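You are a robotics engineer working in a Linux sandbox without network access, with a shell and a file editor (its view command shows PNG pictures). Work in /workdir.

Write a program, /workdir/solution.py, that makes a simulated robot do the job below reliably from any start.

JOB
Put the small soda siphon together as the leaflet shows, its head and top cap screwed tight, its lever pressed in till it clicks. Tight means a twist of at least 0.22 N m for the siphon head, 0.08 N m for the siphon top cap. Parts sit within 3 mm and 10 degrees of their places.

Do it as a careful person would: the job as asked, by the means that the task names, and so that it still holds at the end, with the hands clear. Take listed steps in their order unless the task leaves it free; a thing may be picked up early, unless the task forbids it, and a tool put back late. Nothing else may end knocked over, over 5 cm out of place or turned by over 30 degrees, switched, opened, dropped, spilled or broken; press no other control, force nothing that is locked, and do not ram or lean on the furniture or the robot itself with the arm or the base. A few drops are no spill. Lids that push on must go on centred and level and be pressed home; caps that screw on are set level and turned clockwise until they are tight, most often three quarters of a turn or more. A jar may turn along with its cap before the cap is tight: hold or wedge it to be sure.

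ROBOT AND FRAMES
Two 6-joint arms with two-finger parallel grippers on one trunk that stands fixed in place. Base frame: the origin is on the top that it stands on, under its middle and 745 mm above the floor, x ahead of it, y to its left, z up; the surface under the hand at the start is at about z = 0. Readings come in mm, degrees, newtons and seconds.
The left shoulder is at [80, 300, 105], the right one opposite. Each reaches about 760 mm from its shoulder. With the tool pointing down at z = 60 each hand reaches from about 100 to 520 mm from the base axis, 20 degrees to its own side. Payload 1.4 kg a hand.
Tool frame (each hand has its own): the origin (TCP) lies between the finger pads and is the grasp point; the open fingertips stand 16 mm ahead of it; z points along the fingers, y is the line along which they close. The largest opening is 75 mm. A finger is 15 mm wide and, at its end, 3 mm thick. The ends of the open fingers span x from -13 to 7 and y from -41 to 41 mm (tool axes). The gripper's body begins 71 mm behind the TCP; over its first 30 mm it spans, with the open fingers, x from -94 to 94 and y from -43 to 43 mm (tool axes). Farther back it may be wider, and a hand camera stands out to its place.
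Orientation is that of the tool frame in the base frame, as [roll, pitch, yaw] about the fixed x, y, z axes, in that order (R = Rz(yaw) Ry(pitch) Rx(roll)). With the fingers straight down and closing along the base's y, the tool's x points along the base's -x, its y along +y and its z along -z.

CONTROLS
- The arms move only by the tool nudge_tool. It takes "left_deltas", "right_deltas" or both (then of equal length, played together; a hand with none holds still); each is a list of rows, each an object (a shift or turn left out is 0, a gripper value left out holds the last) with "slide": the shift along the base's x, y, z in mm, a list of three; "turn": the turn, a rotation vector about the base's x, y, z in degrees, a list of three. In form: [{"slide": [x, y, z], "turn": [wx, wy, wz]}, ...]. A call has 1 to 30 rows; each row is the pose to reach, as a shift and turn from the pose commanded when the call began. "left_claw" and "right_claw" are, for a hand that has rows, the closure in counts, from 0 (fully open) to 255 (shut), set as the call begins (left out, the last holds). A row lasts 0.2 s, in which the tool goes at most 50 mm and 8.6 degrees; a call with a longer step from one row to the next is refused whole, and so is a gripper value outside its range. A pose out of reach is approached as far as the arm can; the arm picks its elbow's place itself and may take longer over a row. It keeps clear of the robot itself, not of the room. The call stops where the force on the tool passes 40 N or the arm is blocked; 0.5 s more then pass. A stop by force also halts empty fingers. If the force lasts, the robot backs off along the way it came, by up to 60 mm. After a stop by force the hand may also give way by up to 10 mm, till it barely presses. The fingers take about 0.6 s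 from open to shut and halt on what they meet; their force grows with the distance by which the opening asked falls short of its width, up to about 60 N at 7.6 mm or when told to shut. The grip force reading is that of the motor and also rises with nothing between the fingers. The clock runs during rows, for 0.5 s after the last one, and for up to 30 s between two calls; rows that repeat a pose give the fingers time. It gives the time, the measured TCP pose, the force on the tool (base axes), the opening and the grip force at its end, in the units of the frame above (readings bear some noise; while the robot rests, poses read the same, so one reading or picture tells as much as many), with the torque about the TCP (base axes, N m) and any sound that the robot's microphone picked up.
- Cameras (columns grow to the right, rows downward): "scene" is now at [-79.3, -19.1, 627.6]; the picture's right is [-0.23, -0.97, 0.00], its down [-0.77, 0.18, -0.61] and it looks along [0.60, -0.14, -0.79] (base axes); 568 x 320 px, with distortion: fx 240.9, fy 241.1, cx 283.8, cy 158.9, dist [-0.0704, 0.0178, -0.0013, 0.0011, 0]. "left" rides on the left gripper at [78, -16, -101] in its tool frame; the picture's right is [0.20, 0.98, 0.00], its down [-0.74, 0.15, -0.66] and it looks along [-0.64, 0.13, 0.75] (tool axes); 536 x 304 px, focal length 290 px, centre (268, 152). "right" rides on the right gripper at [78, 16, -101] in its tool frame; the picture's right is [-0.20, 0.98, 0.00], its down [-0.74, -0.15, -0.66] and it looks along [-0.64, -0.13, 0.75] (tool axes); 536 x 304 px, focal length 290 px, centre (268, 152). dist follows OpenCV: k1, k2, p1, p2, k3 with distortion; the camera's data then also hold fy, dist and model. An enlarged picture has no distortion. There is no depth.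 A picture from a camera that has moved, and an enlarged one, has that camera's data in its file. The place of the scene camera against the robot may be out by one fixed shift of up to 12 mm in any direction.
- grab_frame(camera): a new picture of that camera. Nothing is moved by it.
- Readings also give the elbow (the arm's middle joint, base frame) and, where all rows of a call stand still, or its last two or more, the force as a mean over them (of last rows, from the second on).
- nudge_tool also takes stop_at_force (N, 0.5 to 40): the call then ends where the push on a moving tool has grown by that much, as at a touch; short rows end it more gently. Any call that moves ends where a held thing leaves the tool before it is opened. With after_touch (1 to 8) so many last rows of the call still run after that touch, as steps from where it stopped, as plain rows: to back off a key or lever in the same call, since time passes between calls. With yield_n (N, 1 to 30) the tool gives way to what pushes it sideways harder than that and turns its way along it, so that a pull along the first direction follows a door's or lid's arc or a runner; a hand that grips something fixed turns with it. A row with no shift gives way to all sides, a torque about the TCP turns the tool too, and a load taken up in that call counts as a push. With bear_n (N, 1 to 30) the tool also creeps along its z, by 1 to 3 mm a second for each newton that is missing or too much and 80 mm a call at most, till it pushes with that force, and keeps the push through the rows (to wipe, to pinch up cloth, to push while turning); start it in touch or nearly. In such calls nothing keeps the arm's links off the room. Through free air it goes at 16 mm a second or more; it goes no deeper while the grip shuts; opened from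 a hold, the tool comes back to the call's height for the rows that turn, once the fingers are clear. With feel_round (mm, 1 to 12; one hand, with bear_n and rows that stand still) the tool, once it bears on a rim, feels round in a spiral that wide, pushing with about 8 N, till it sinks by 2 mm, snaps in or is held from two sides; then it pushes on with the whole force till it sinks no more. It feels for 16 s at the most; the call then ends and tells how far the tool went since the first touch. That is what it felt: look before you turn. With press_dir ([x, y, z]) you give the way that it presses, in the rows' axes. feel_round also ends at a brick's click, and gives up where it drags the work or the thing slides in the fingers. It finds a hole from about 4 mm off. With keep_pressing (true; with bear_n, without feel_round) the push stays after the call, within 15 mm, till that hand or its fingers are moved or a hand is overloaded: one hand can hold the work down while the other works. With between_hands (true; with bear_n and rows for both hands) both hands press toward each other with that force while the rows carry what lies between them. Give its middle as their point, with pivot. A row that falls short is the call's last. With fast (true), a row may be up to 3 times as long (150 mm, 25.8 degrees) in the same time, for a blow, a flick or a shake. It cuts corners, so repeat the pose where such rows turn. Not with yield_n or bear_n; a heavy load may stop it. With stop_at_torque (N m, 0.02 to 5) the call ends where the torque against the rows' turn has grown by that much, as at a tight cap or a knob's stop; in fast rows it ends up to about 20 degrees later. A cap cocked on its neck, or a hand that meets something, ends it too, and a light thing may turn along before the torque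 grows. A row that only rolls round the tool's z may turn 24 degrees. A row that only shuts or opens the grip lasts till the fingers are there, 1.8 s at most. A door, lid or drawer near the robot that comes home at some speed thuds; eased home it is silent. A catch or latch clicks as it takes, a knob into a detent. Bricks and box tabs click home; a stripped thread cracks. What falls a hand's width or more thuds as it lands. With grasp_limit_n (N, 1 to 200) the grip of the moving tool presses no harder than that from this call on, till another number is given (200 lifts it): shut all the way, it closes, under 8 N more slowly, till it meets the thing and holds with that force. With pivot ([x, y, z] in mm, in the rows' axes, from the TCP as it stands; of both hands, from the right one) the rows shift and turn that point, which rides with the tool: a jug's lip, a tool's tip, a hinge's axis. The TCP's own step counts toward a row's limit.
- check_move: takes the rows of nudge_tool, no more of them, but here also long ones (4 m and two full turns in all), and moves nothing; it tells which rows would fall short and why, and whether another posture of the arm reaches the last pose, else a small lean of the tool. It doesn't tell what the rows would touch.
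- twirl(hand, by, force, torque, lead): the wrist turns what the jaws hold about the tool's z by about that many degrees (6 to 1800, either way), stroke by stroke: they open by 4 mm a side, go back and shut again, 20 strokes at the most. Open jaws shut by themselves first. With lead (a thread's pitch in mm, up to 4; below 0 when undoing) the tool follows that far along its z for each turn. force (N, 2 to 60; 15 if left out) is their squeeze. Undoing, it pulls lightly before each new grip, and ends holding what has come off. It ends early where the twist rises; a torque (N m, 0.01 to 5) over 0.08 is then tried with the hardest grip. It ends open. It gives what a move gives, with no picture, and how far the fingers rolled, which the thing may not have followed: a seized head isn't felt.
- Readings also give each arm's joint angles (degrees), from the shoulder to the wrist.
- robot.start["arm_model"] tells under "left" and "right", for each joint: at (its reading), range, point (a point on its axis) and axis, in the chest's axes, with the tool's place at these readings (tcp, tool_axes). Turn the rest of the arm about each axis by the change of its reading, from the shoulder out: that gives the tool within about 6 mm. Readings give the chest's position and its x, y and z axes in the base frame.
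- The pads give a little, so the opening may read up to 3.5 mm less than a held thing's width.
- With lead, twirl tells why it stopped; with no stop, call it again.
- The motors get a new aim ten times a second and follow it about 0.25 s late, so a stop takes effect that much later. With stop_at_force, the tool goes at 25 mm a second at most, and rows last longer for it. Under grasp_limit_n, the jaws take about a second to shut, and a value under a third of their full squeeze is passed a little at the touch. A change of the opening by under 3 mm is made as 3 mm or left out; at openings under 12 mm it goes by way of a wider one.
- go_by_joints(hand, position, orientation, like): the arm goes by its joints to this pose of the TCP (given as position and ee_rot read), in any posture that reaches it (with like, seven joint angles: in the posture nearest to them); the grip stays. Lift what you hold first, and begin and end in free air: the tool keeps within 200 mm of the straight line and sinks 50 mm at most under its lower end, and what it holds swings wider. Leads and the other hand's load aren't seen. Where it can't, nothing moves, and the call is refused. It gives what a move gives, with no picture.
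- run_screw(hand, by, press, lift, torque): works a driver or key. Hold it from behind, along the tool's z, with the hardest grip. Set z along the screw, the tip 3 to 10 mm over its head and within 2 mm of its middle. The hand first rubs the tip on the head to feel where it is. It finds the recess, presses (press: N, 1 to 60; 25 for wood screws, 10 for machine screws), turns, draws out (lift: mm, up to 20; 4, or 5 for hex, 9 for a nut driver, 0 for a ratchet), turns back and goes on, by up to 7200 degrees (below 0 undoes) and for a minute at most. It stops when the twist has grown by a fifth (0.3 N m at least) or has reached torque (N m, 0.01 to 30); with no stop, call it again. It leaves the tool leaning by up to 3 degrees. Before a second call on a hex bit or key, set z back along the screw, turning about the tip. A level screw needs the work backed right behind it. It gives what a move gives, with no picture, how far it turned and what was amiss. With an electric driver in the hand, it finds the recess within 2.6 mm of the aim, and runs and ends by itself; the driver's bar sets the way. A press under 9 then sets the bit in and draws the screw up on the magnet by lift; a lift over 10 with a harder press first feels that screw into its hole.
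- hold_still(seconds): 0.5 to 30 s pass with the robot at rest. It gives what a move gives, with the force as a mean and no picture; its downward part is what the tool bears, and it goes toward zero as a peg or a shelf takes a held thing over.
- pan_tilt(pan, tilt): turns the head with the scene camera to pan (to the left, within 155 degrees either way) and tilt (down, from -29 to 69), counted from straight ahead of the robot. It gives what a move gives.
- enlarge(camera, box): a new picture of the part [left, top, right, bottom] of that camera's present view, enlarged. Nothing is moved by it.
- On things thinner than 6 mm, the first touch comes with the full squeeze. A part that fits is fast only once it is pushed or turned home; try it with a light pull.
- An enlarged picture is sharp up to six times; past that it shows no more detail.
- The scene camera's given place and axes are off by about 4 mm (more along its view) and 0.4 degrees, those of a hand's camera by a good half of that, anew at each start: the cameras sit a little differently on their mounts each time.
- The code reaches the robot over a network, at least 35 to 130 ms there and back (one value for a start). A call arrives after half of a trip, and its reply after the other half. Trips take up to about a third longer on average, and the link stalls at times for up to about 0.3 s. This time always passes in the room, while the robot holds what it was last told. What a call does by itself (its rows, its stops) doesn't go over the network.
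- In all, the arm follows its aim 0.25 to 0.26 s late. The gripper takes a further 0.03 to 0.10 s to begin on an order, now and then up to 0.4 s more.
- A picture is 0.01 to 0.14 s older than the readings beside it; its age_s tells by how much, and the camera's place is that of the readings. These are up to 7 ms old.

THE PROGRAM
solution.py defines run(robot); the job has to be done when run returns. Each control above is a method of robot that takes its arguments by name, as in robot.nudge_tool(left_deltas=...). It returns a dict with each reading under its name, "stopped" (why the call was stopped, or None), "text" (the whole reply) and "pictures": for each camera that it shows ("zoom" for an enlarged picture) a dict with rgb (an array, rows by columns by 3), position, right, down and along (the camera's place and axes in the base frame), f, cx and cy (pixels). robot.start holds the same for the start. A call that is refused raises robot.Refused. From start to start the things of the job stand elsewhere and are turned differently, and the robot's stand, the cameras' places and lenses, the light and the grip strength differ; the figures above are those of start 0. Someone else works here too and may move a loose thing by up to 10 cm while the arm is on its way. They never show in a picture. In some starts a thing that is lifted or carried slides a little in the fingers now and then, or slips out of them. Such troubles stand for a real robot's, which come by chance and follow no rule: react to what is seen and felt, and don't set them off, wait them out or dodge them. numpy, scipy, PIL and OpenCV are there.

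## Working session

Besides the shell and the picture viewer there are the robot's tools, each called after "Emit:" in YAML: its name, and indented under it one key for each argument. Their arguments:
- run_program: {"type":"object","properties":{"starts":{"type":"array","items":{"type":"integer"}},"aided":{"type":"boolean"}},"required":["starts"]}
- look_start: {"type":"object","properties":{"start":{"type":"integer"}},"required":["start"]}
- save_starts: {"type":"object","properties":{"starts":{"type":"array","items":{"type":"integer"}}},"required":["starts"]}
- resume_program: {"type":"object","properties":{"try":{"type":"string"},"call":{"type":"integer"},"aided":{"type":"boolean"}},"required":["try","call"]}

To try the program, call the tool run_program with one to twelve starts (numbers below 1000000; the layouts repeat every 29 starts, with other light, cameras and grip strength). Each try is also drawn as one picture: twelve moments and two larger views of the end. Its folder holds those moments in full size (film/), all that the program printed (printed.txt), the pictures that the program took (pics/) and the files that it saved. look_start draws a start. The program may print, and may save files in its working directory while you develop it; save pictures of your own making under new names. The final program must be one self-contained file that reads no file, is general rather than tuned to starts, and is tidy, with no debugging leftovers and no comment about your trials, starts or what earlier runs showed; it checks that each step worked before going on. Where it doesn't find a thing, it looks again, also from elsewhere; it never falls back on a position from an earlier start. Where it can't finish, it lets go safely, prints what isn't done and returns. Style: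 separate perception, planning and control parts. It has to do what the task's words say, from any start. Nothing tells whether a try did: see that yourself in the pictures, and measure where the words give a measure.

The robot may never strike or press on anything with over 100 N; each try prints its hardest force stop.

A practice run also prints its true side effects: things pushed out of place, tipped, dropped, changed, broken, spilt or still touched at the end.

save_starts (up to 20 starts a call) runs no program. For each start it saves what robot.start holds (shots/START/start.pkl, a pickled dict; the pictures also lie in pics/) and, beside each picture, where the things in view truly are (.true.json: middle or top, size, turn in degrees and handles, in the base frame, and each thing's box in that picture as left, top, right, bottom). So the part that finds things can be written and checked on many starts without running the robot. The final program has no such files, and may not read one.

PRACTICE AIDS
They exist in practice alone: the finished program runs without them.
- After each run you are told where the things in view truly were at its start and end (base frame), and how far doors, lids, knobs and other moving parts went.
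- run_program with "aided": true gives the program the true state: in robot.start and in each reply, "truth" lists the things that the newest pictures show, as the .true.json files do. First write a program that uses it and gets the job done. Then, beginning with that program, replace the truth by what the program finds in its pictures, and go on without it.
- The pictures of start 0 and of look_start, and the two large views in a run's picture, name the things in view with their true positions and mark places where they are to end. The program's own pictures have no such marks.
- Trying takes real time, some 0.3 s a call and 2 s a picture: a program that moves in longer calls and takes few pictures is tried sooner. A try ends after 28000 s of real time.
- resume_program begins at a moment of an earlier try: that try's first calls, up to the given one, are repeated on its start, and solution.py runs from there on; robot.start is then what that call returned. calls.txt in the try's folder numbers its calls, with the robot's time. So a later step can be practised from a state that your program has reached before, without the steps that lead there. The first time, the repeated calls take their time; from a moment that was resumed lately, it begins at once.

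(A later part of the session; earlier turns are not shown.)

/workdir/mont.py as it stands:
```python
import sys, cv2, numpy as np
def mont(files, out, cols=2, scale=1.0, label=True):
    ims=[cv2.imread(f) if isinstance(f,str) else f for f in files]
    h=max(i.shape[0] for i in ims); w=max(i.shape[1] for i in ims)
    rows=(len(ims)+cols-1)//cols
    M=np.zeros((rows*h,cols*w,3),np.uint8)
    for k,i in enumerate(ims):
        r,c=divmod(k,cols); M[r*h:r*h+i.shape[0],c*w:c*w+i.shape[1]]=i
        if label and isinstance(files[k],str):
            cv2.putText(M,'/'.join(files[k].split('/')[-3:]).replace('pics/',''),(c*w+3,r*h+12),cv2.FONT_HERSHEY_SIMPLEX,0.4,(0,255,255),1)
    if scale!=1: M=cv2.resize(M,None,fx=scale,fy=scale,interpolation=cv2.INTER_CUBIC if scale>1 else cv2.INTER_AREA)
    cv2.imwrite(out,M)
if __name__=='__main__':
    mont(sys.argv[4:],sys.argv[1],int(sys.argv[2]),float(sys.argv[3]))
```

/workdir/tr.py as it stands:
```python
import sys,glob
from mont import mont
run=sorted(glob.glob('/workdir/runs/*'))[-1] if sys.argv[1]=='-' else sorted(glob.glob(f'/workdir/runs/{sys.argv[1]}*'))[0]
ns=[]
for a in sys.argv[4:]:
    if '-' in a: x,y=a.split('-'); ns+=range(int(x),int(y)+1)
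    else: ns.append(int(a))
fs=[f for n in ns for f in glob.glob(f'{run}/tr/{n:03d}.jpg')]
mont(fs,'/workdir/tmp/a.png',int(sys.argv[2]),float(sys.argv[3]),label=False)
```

```bash
cd /workdir && awk '/STEP 2 /,0' runs/059_start2/out.txt | cut -c1-150 | head -30; echo; awk '/STEP 2 /,0' runs/059_start17/out.txt | cut -c1-150 | head -90
```

```text
===== STEP 2 put the seal in place: call 31 clock 40.8 real 24 cpu 6
  # 18 sight seal 0.85 n224 [351.97 373.49  -1.86] axis [ 0.77 -0.37]
approach seal left 13 merit 42 lean 26 [  7.42   3.33 124.64  39.46 -23.93 -66.24]
  # 19 sight seal 0.86 n239 [352.73 371.93  -0.6 ] axis [ 0.51 -0.25]
  # 20 sight seal 0.83 n249 [352.46 372.43  -0.46] axis [ 0.48 -0.11]
at grasp t54.9 left p [351.51 368.89  20.93] lag [-0.94  0.66 -1.23] E [-0.06 -0.15  0.97  0.05] F [ 0.7  0.7 -0.9] M [-0.01  0.   -0.01] w 50.0 0.1 N
lifted t58.2 left p [350.09 369.47  42.35] lag [-1.63  0.2  -3.69] E [-0.65 -0.59  2.49  0.03] F [-0.1  0.1 -1.1] M [ 0.02 -0.03 -0.02] w 23.2 2.6 Non
  # 21 inspect seal 0.56 n197 [351.19 375.76  19.55] axis [ 0.26 -0.27]
   in hand change [-0.14 -0.31  0.05] [-1.96  0.42  3.03]
  gone []
DROPPING seal [387.35 341.65 173.06]
  SOUND 51 thud
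Trouble: dropped on purpose: seal
  # 22 inspect seal 0.14 n208 [390.54 344.69 176.14] axis [-14.46 -12.52]
  # 23 inspect seal 0.17 n232 [378.47 337.1  189.29] axis [-31.19 -31.89]
  gone []
  # 24 examine seal c1.00 0.60 n60 [488.32 426.98  14.  ] axis [-33.86 -46.22]
  # 25 examine seal c0.89 0.35 n229 [487.69 423.43  14.06] axis [-51.03 -26.02]
  # 26 sight seal 0.40 n144 [489.17 425.69  14.29] axis [-45.85 -34.2 ]
  # 27 examine seal c0.89 0.35 n229 [487.43 423.41  14.23] axis [-50.77 -26.53]
  # 28 examine seal c1.00 0.63 n61 [488.67 426.42  14.02] axis [-37.03 -43.73]
  # 29 examine seal c1.00 0.28 n240 [488.49 424.62   0.07] axis [-0.37 -0.38]
  # 30 sight seal 0.43 n186 [492.13 427.93  12.28] axis [-49.91 -27.53]
Trouble: there is no way to grip the seal
  gone []
Trouble: there is no way to grip the seal
  gone []
Trouble: there is no way to grip the seal
  gone []
Trouble: there is no way to grip the seal

===== STEP 2 put the seal in place: call 29 clock 42.0 real 25 cpu 7
  # 16 sight seal 0.90 n172 [141.24 152.4    3.06] axis [ 0.78 -1.56]
approach seal right 54 merit 44 lean 26 [ 75.78  35.22  80.75  47.64 -23.34 -57.33]
  # 17 sight seal 0.05 n238 [127.11 145.84  15.73] axis [-0.12  0.35]
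Trouble: the seal is not where it was
  gone ['seal']
  # 18 examine seal c0.89 0.81 n96 [109.47  94.4   -0.01] axis [-0.19 -0.27]
  # 19 examine seal c1.00 0.86 n221 [109.46  98.82   0.31] axis [0.09 0.14]
  # 20 sight seal 0.88 n128 [109.45  98.72   0.46] axis [0.15 0.05]
  # 21 sight seal 0.86 n206 [109.19  99.05  -0.18] axis [0.04 0.28]
approach seal right 39 merit 46 lean 26 [ 80.84  17.74 107.98  27.75 -11.32 -22.71]
  # 22 sight seal 0.87 n231 [109.87  99.76   0.97] axis [-0.01 -0.16]
  # 23 sight seal 0.87 n247 [107.41  98.64  -0.39] axis [-0.12 -0.03]
at grasp t68.7 right p [110.78  94.45  21.83] lag [1.2  1.07 2.41] E [ 0.13  0.16 -1.02  0.01] F [-1.  -1.1  2.6] M [-0.08  0.   -0.06] w 49.9 0.1 Non
lifted t72.5 right p [109.81  92.94  40.81] lag [ 0.05 -1.34 -5.29] E [ 0.15 -1.15  2.25 -0.01] F [-1.6 -4.2 -4.6] M [0.09 0.01 0.  ] w 24.3 1.9 None 
  # 24 inspect seal 0.65 n195 [108.24  99.85  17.64] axis [ 0.77 -0.16]
   in hand change [-0.41 -0.86  0.17] [-2.67 -0.46  2.74]
  gone ['head', 'spring']
  # 25 examine head c0.27 0.31 n178 [662.41 199.27  26.32] axis [54.62 11.05]
  # 26 examine spring c0.65 0.25 n108 [ 482.26 -668.37    5.99] axis [44.73 35.81]
  # 27 examine spring c0.63 0.26 n104 [ 476.76 -662.1     5.93] axis [45.23 35.17]
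  # 28 examine spring c0.33 0.23 n95 [ 556.81 -730.81    5.97] axis [-45.59 -34.71]
  # 29 examine spring c0.54 0.30 n99 [659.4  222.23   6.14] axis [ 25.65 -51.23]
  # 30 examine head c0.10 0.44 n250 [530.27 639.14  68.88] axis [-1.53 -1.68]
  # 31 examine head c0.61 0.46 n288 [349.38 573.45  55.  ] axis [-2.84 -3.18]
  # 32 examine spring c0.46 0.10 n105 [-2.39 62.87  6.03] axis [-40.2  -40.82]
  # 33 sight head 0.05 n157 [417.54 588.84  59.19] axis [-0.21  0.38]
DROPPING seal [370.16 -95.22 359.77]
  SOUND 76 thud, thud, thud
Trouble: dropped on purpose: seal
  # 34 inspect seal 0.04 n256 [ 360.5  -105.14  364.2 ] axis [-22.8  -15.96]
  # 35 inspect seal 0.06 n158 [ 333.87 -126.4   381.08] axis [-37.84 -31.36]
  gone []
  # 36 examine seal c0.38 0.28 n66 [643.34 184.98  14.11] axis [ 43.19 -37.65]
  # 37 examine seal c0.11 0.20 n71 [658.77 179.14   0.12] axis [0.02 0.09]
  # 38 examine seal c1.00 0.39 n54 [  47.01 -163.11    0.28] axis [0.52 0.01]
  # 39 examine seal c0.00 0.31 n82 [  55.08 -152.55   -0.02] axis [0.09 0.04]
  # 40 sight seal 0.20 n124 [  61.38 -141.52   -6.53] axis [ 2.14 -0.08]
  # 41 examine seal c0.00 0.12 n164 [654.18  70.39   0.17] axis [ 0.56 -0.03]
  # 42 examine seal c0.00 0.50 n47 [  56.81 -168.17    0.16] axis [-0.03  0.33]
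  # 43 examine seal c0.00 0.17 n121 [688.69 143.07   0.  ] axis [-0.42  0.44]
  # 44 examine seal c0.64 0.26 n131 [669.54 194.2   13.72] axis [56.71  8.18]
  # 45 examine seal c0.44 0.34 n224 [ 287.61 -161.55   13.52] axis [-31.33 -47.92]
Trouble: the right hand fell short of its goal
  gone []
  # 46 examine seal c0.14 0.28 n66 [644.35 185.88  14.17] axis [ 38.01 -42.87]
Trouble: the right hand fell short of its goal
  gone []
  # 47 examine seal c0.11 0.19 n71 [658.05 179.05   0.1 ] axis [-0.08 -0.23]
  # 48 examine seal c0.26 0.25 n72 [643.82 170.4   13.99] axis [-46.02  34.13]
  # 49 examine seal c0.50 0.37 n57 [  46.29 -163.11    0.24] axis [ 0.51 -0.05]
  # 50 examine seal c0.00 0.32 n87 [ 265.49 -148.66   13.68] axis [-57.23  -2.65]
  # 51 examine seal c0.15 0.14 n168 [646.71  80.74   0.26] axis [-0.65  0.67]
  # 52 examine seal c0.68 0.35 n84 [ 777.51 -292.88   11.09] axis [-0.35  0.73]
Trouble: there is no way to grip the seal
  gone ['seal', 'seal']
  # 53 examine seal c0.11 0.20 n71 [658.05 179.06   0.11] axis [-0.05 -0.18]
  # 54 examine seal c0.00 0.12 n165 [649.96  75.63   0.28] axis [-0.88  1.13]
  # 55 examine seal c0.11 0.21 n71 [658.3  179.06   0.09] axis [ 0.13 -0.03]
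  # 56 examine seal c1.00 0.40 n55 [  46.63 -163.72    0.25] axis [0.55 0.09]
  # 57 examine seal c0.23 0.14 n168 [647.6   80.68   0.21] axis [-0.65  0.75]
  # 58 examine seal c1.00 0.25 n99 [ 773.66 -280.62    0.37] axis [ 0.3  -0.77]
  # 59 examine seal c0.00 0.40 n48 [  55.2  -162.02    0.08] axis [0.02 0.04]
  # 60 examine seal c0.11 0.16 n121 [687.11 144.43   0.03] axis [-0.4   0.47]
  # 61 examine seal c0.65 0.30 n132 [668.12 191.85  13.72] axis [49.79 28.35]
  # 62 examine seal c0.38 0.28 n221 [ 290.4  -163.06   14.01] axis [-30.17 -48.7 ]
  STOPPED 231 stopped in row 10 (right hand): the force on the tool passed its limit at 40 N (the readings are from after the stop); the commanded pos
Trouble: the right hand was stopped: stopped in row 10 (right hand): the force on the tool passed its limit at 40 N (the readings are from after the s
Not done: put the seal in place; put the tube in place; put the head in place; screw the head tight; put the plunger in place; put the lever in place;
```

```bash
cd /workdir && python3 tr.py 059_start17 4 0.42 25-40; cp tmp/a.png tmp/b.png; python3 tr.py 059_start2 4 0.42 24-30
```

```text
(no output)
```

View /workdir/tmp/b.png

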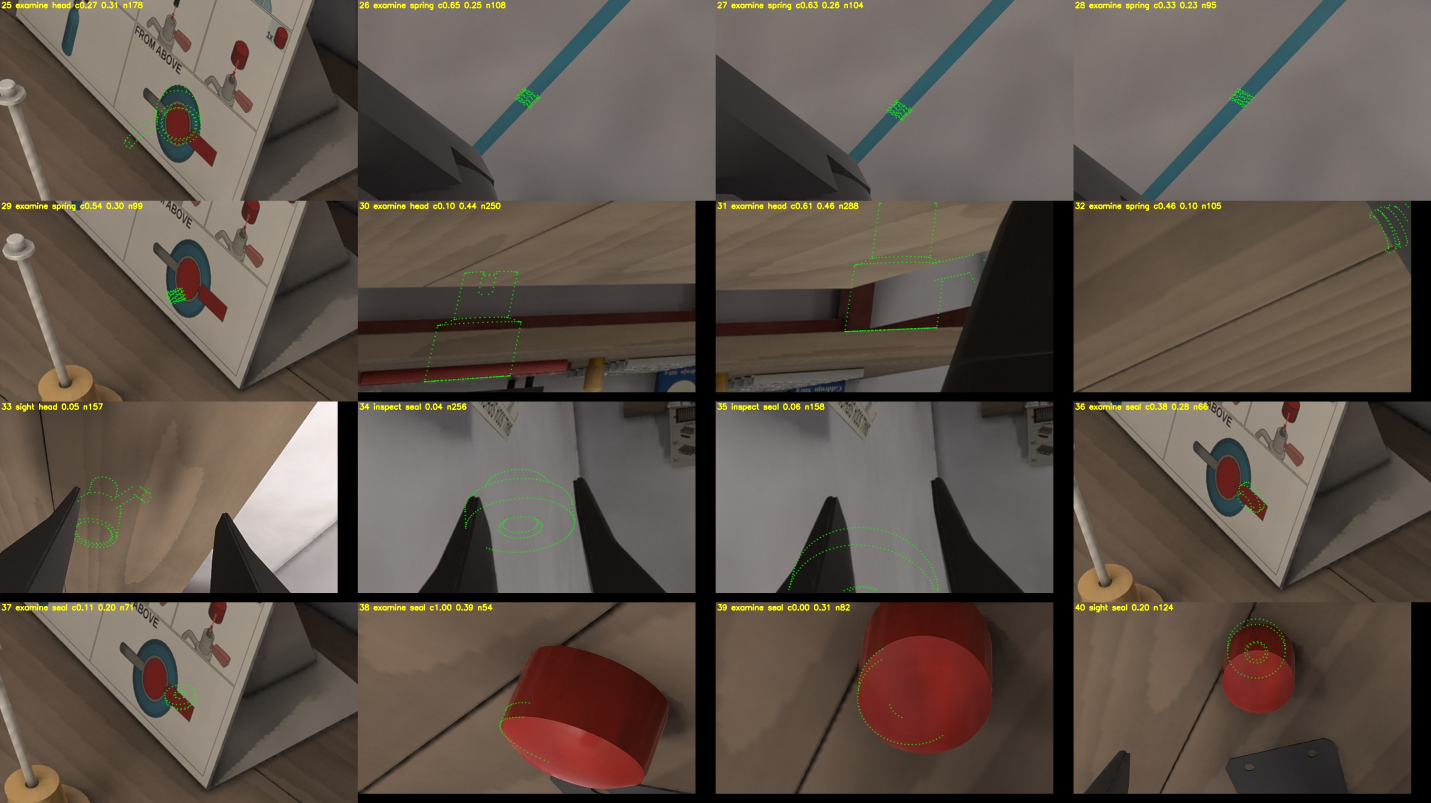

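View /workdir/runs/059_start17/film.png

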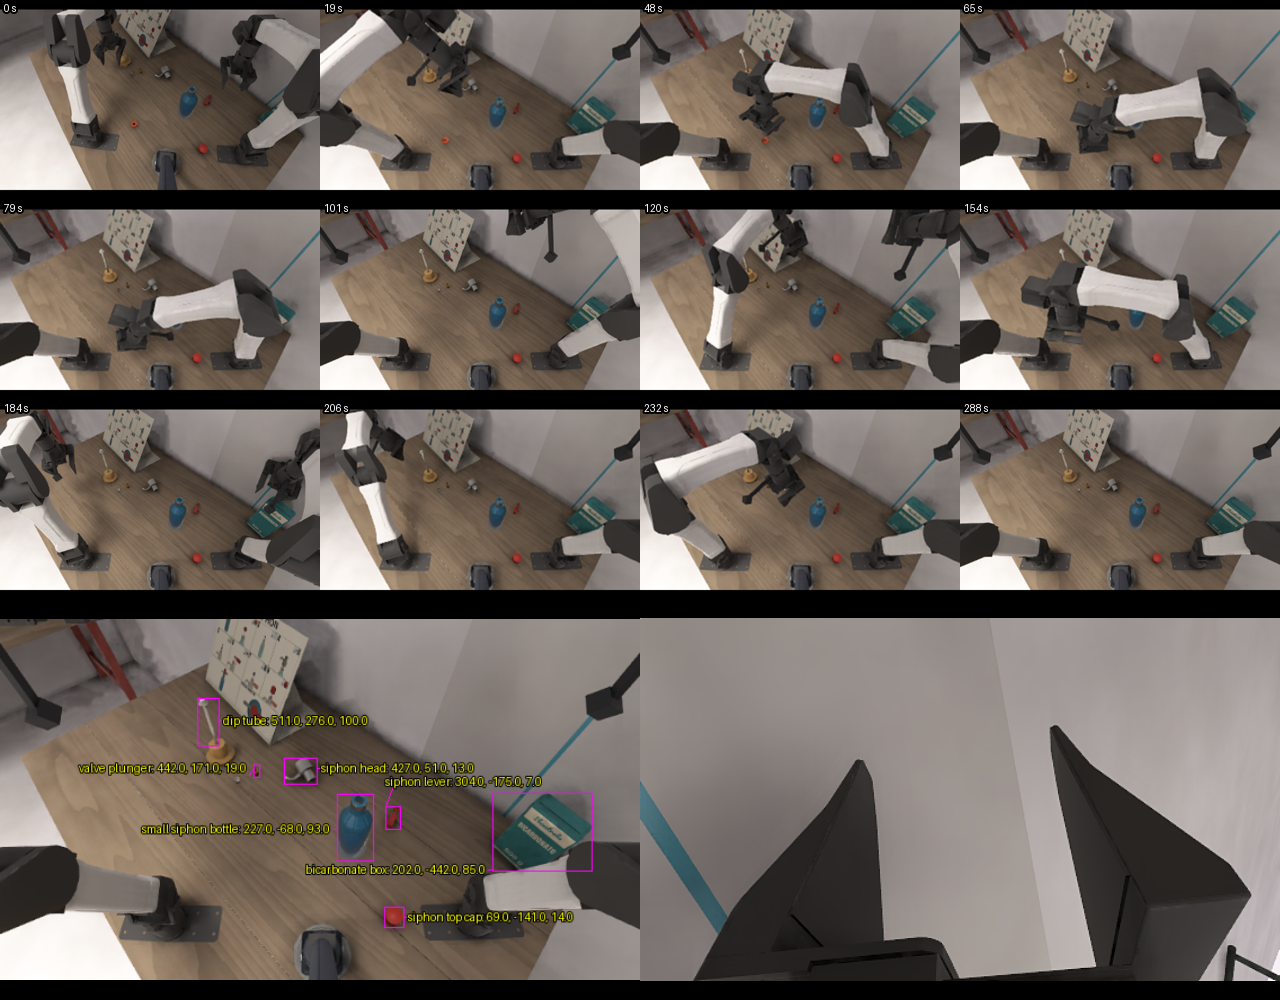

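View /workdir/tmp/a.png

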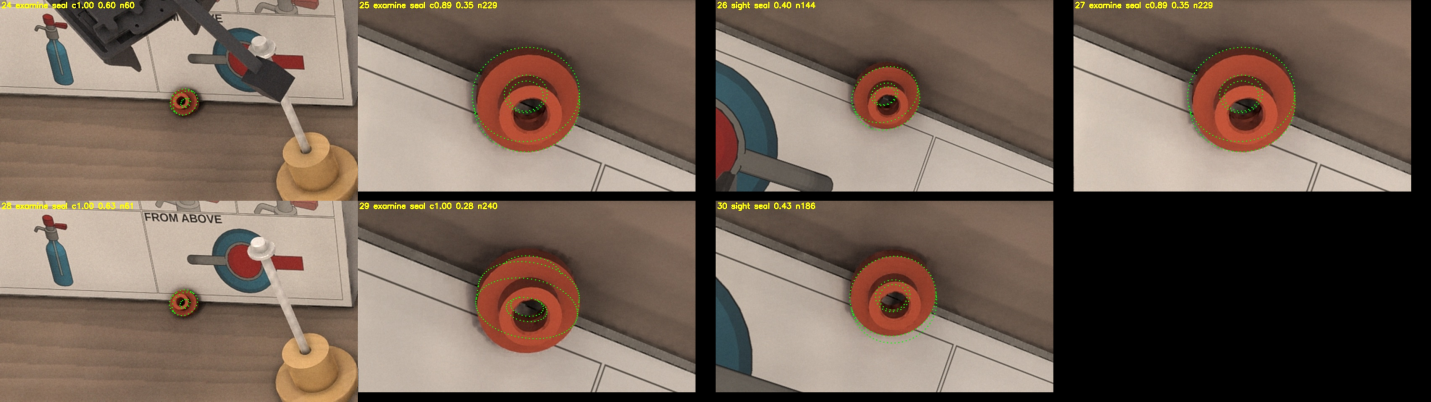

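```bash
cd /workdir && ls && wc -l src/* && cat exp.py && cat build.sh
```

```text
__pycache__
bak
build.sh
dev.py
e1.py
ed.py
exp.py
exp_off.py
last.sh
lg.py
lib.py
m1.py
m10.py
m11.py
m12.py
m2.py
m3.py
m4.py
m5.py
m6.py
m7.py
m8.py
m9.py
m9b.py
mont.py
o.sh
off.py
pics
pl.py
pl2.py
plot.py
runs
shots
solution.py
src
start0
sv.py
sv2.py
sv3.py
t1.py
t2.py
t3.py
t4.py
t5.py
t6.py
t7.py
t8.py
tmp
tr.py
v1.py
v2.py
v3.py
v4.py
   205 src/a_geom.py
   191 src/b_shapes.py
   152 src/c_parts.py
   276 src/d_vision.py
   113 src/e_calib.py
   160 src/f_scene.py
   228 src/f_sight.py
   136 src/f_survey.py
   197 src/g_collide.py
   333 src/h_plan.py
   239 src/k_hand.py
   268 src/m_moves.py
   243 src/n_siphon.py
   263 src/p_job.py
    87 src/x_dev.py
  3091 total
DROP=['seal','tube','head','plunger','lever','spring','cap']
cd /workdir; cat src/[a-w]_*.py src/x_dev.py exp.py > solution.py; python3 -m py_compile solution.py
```

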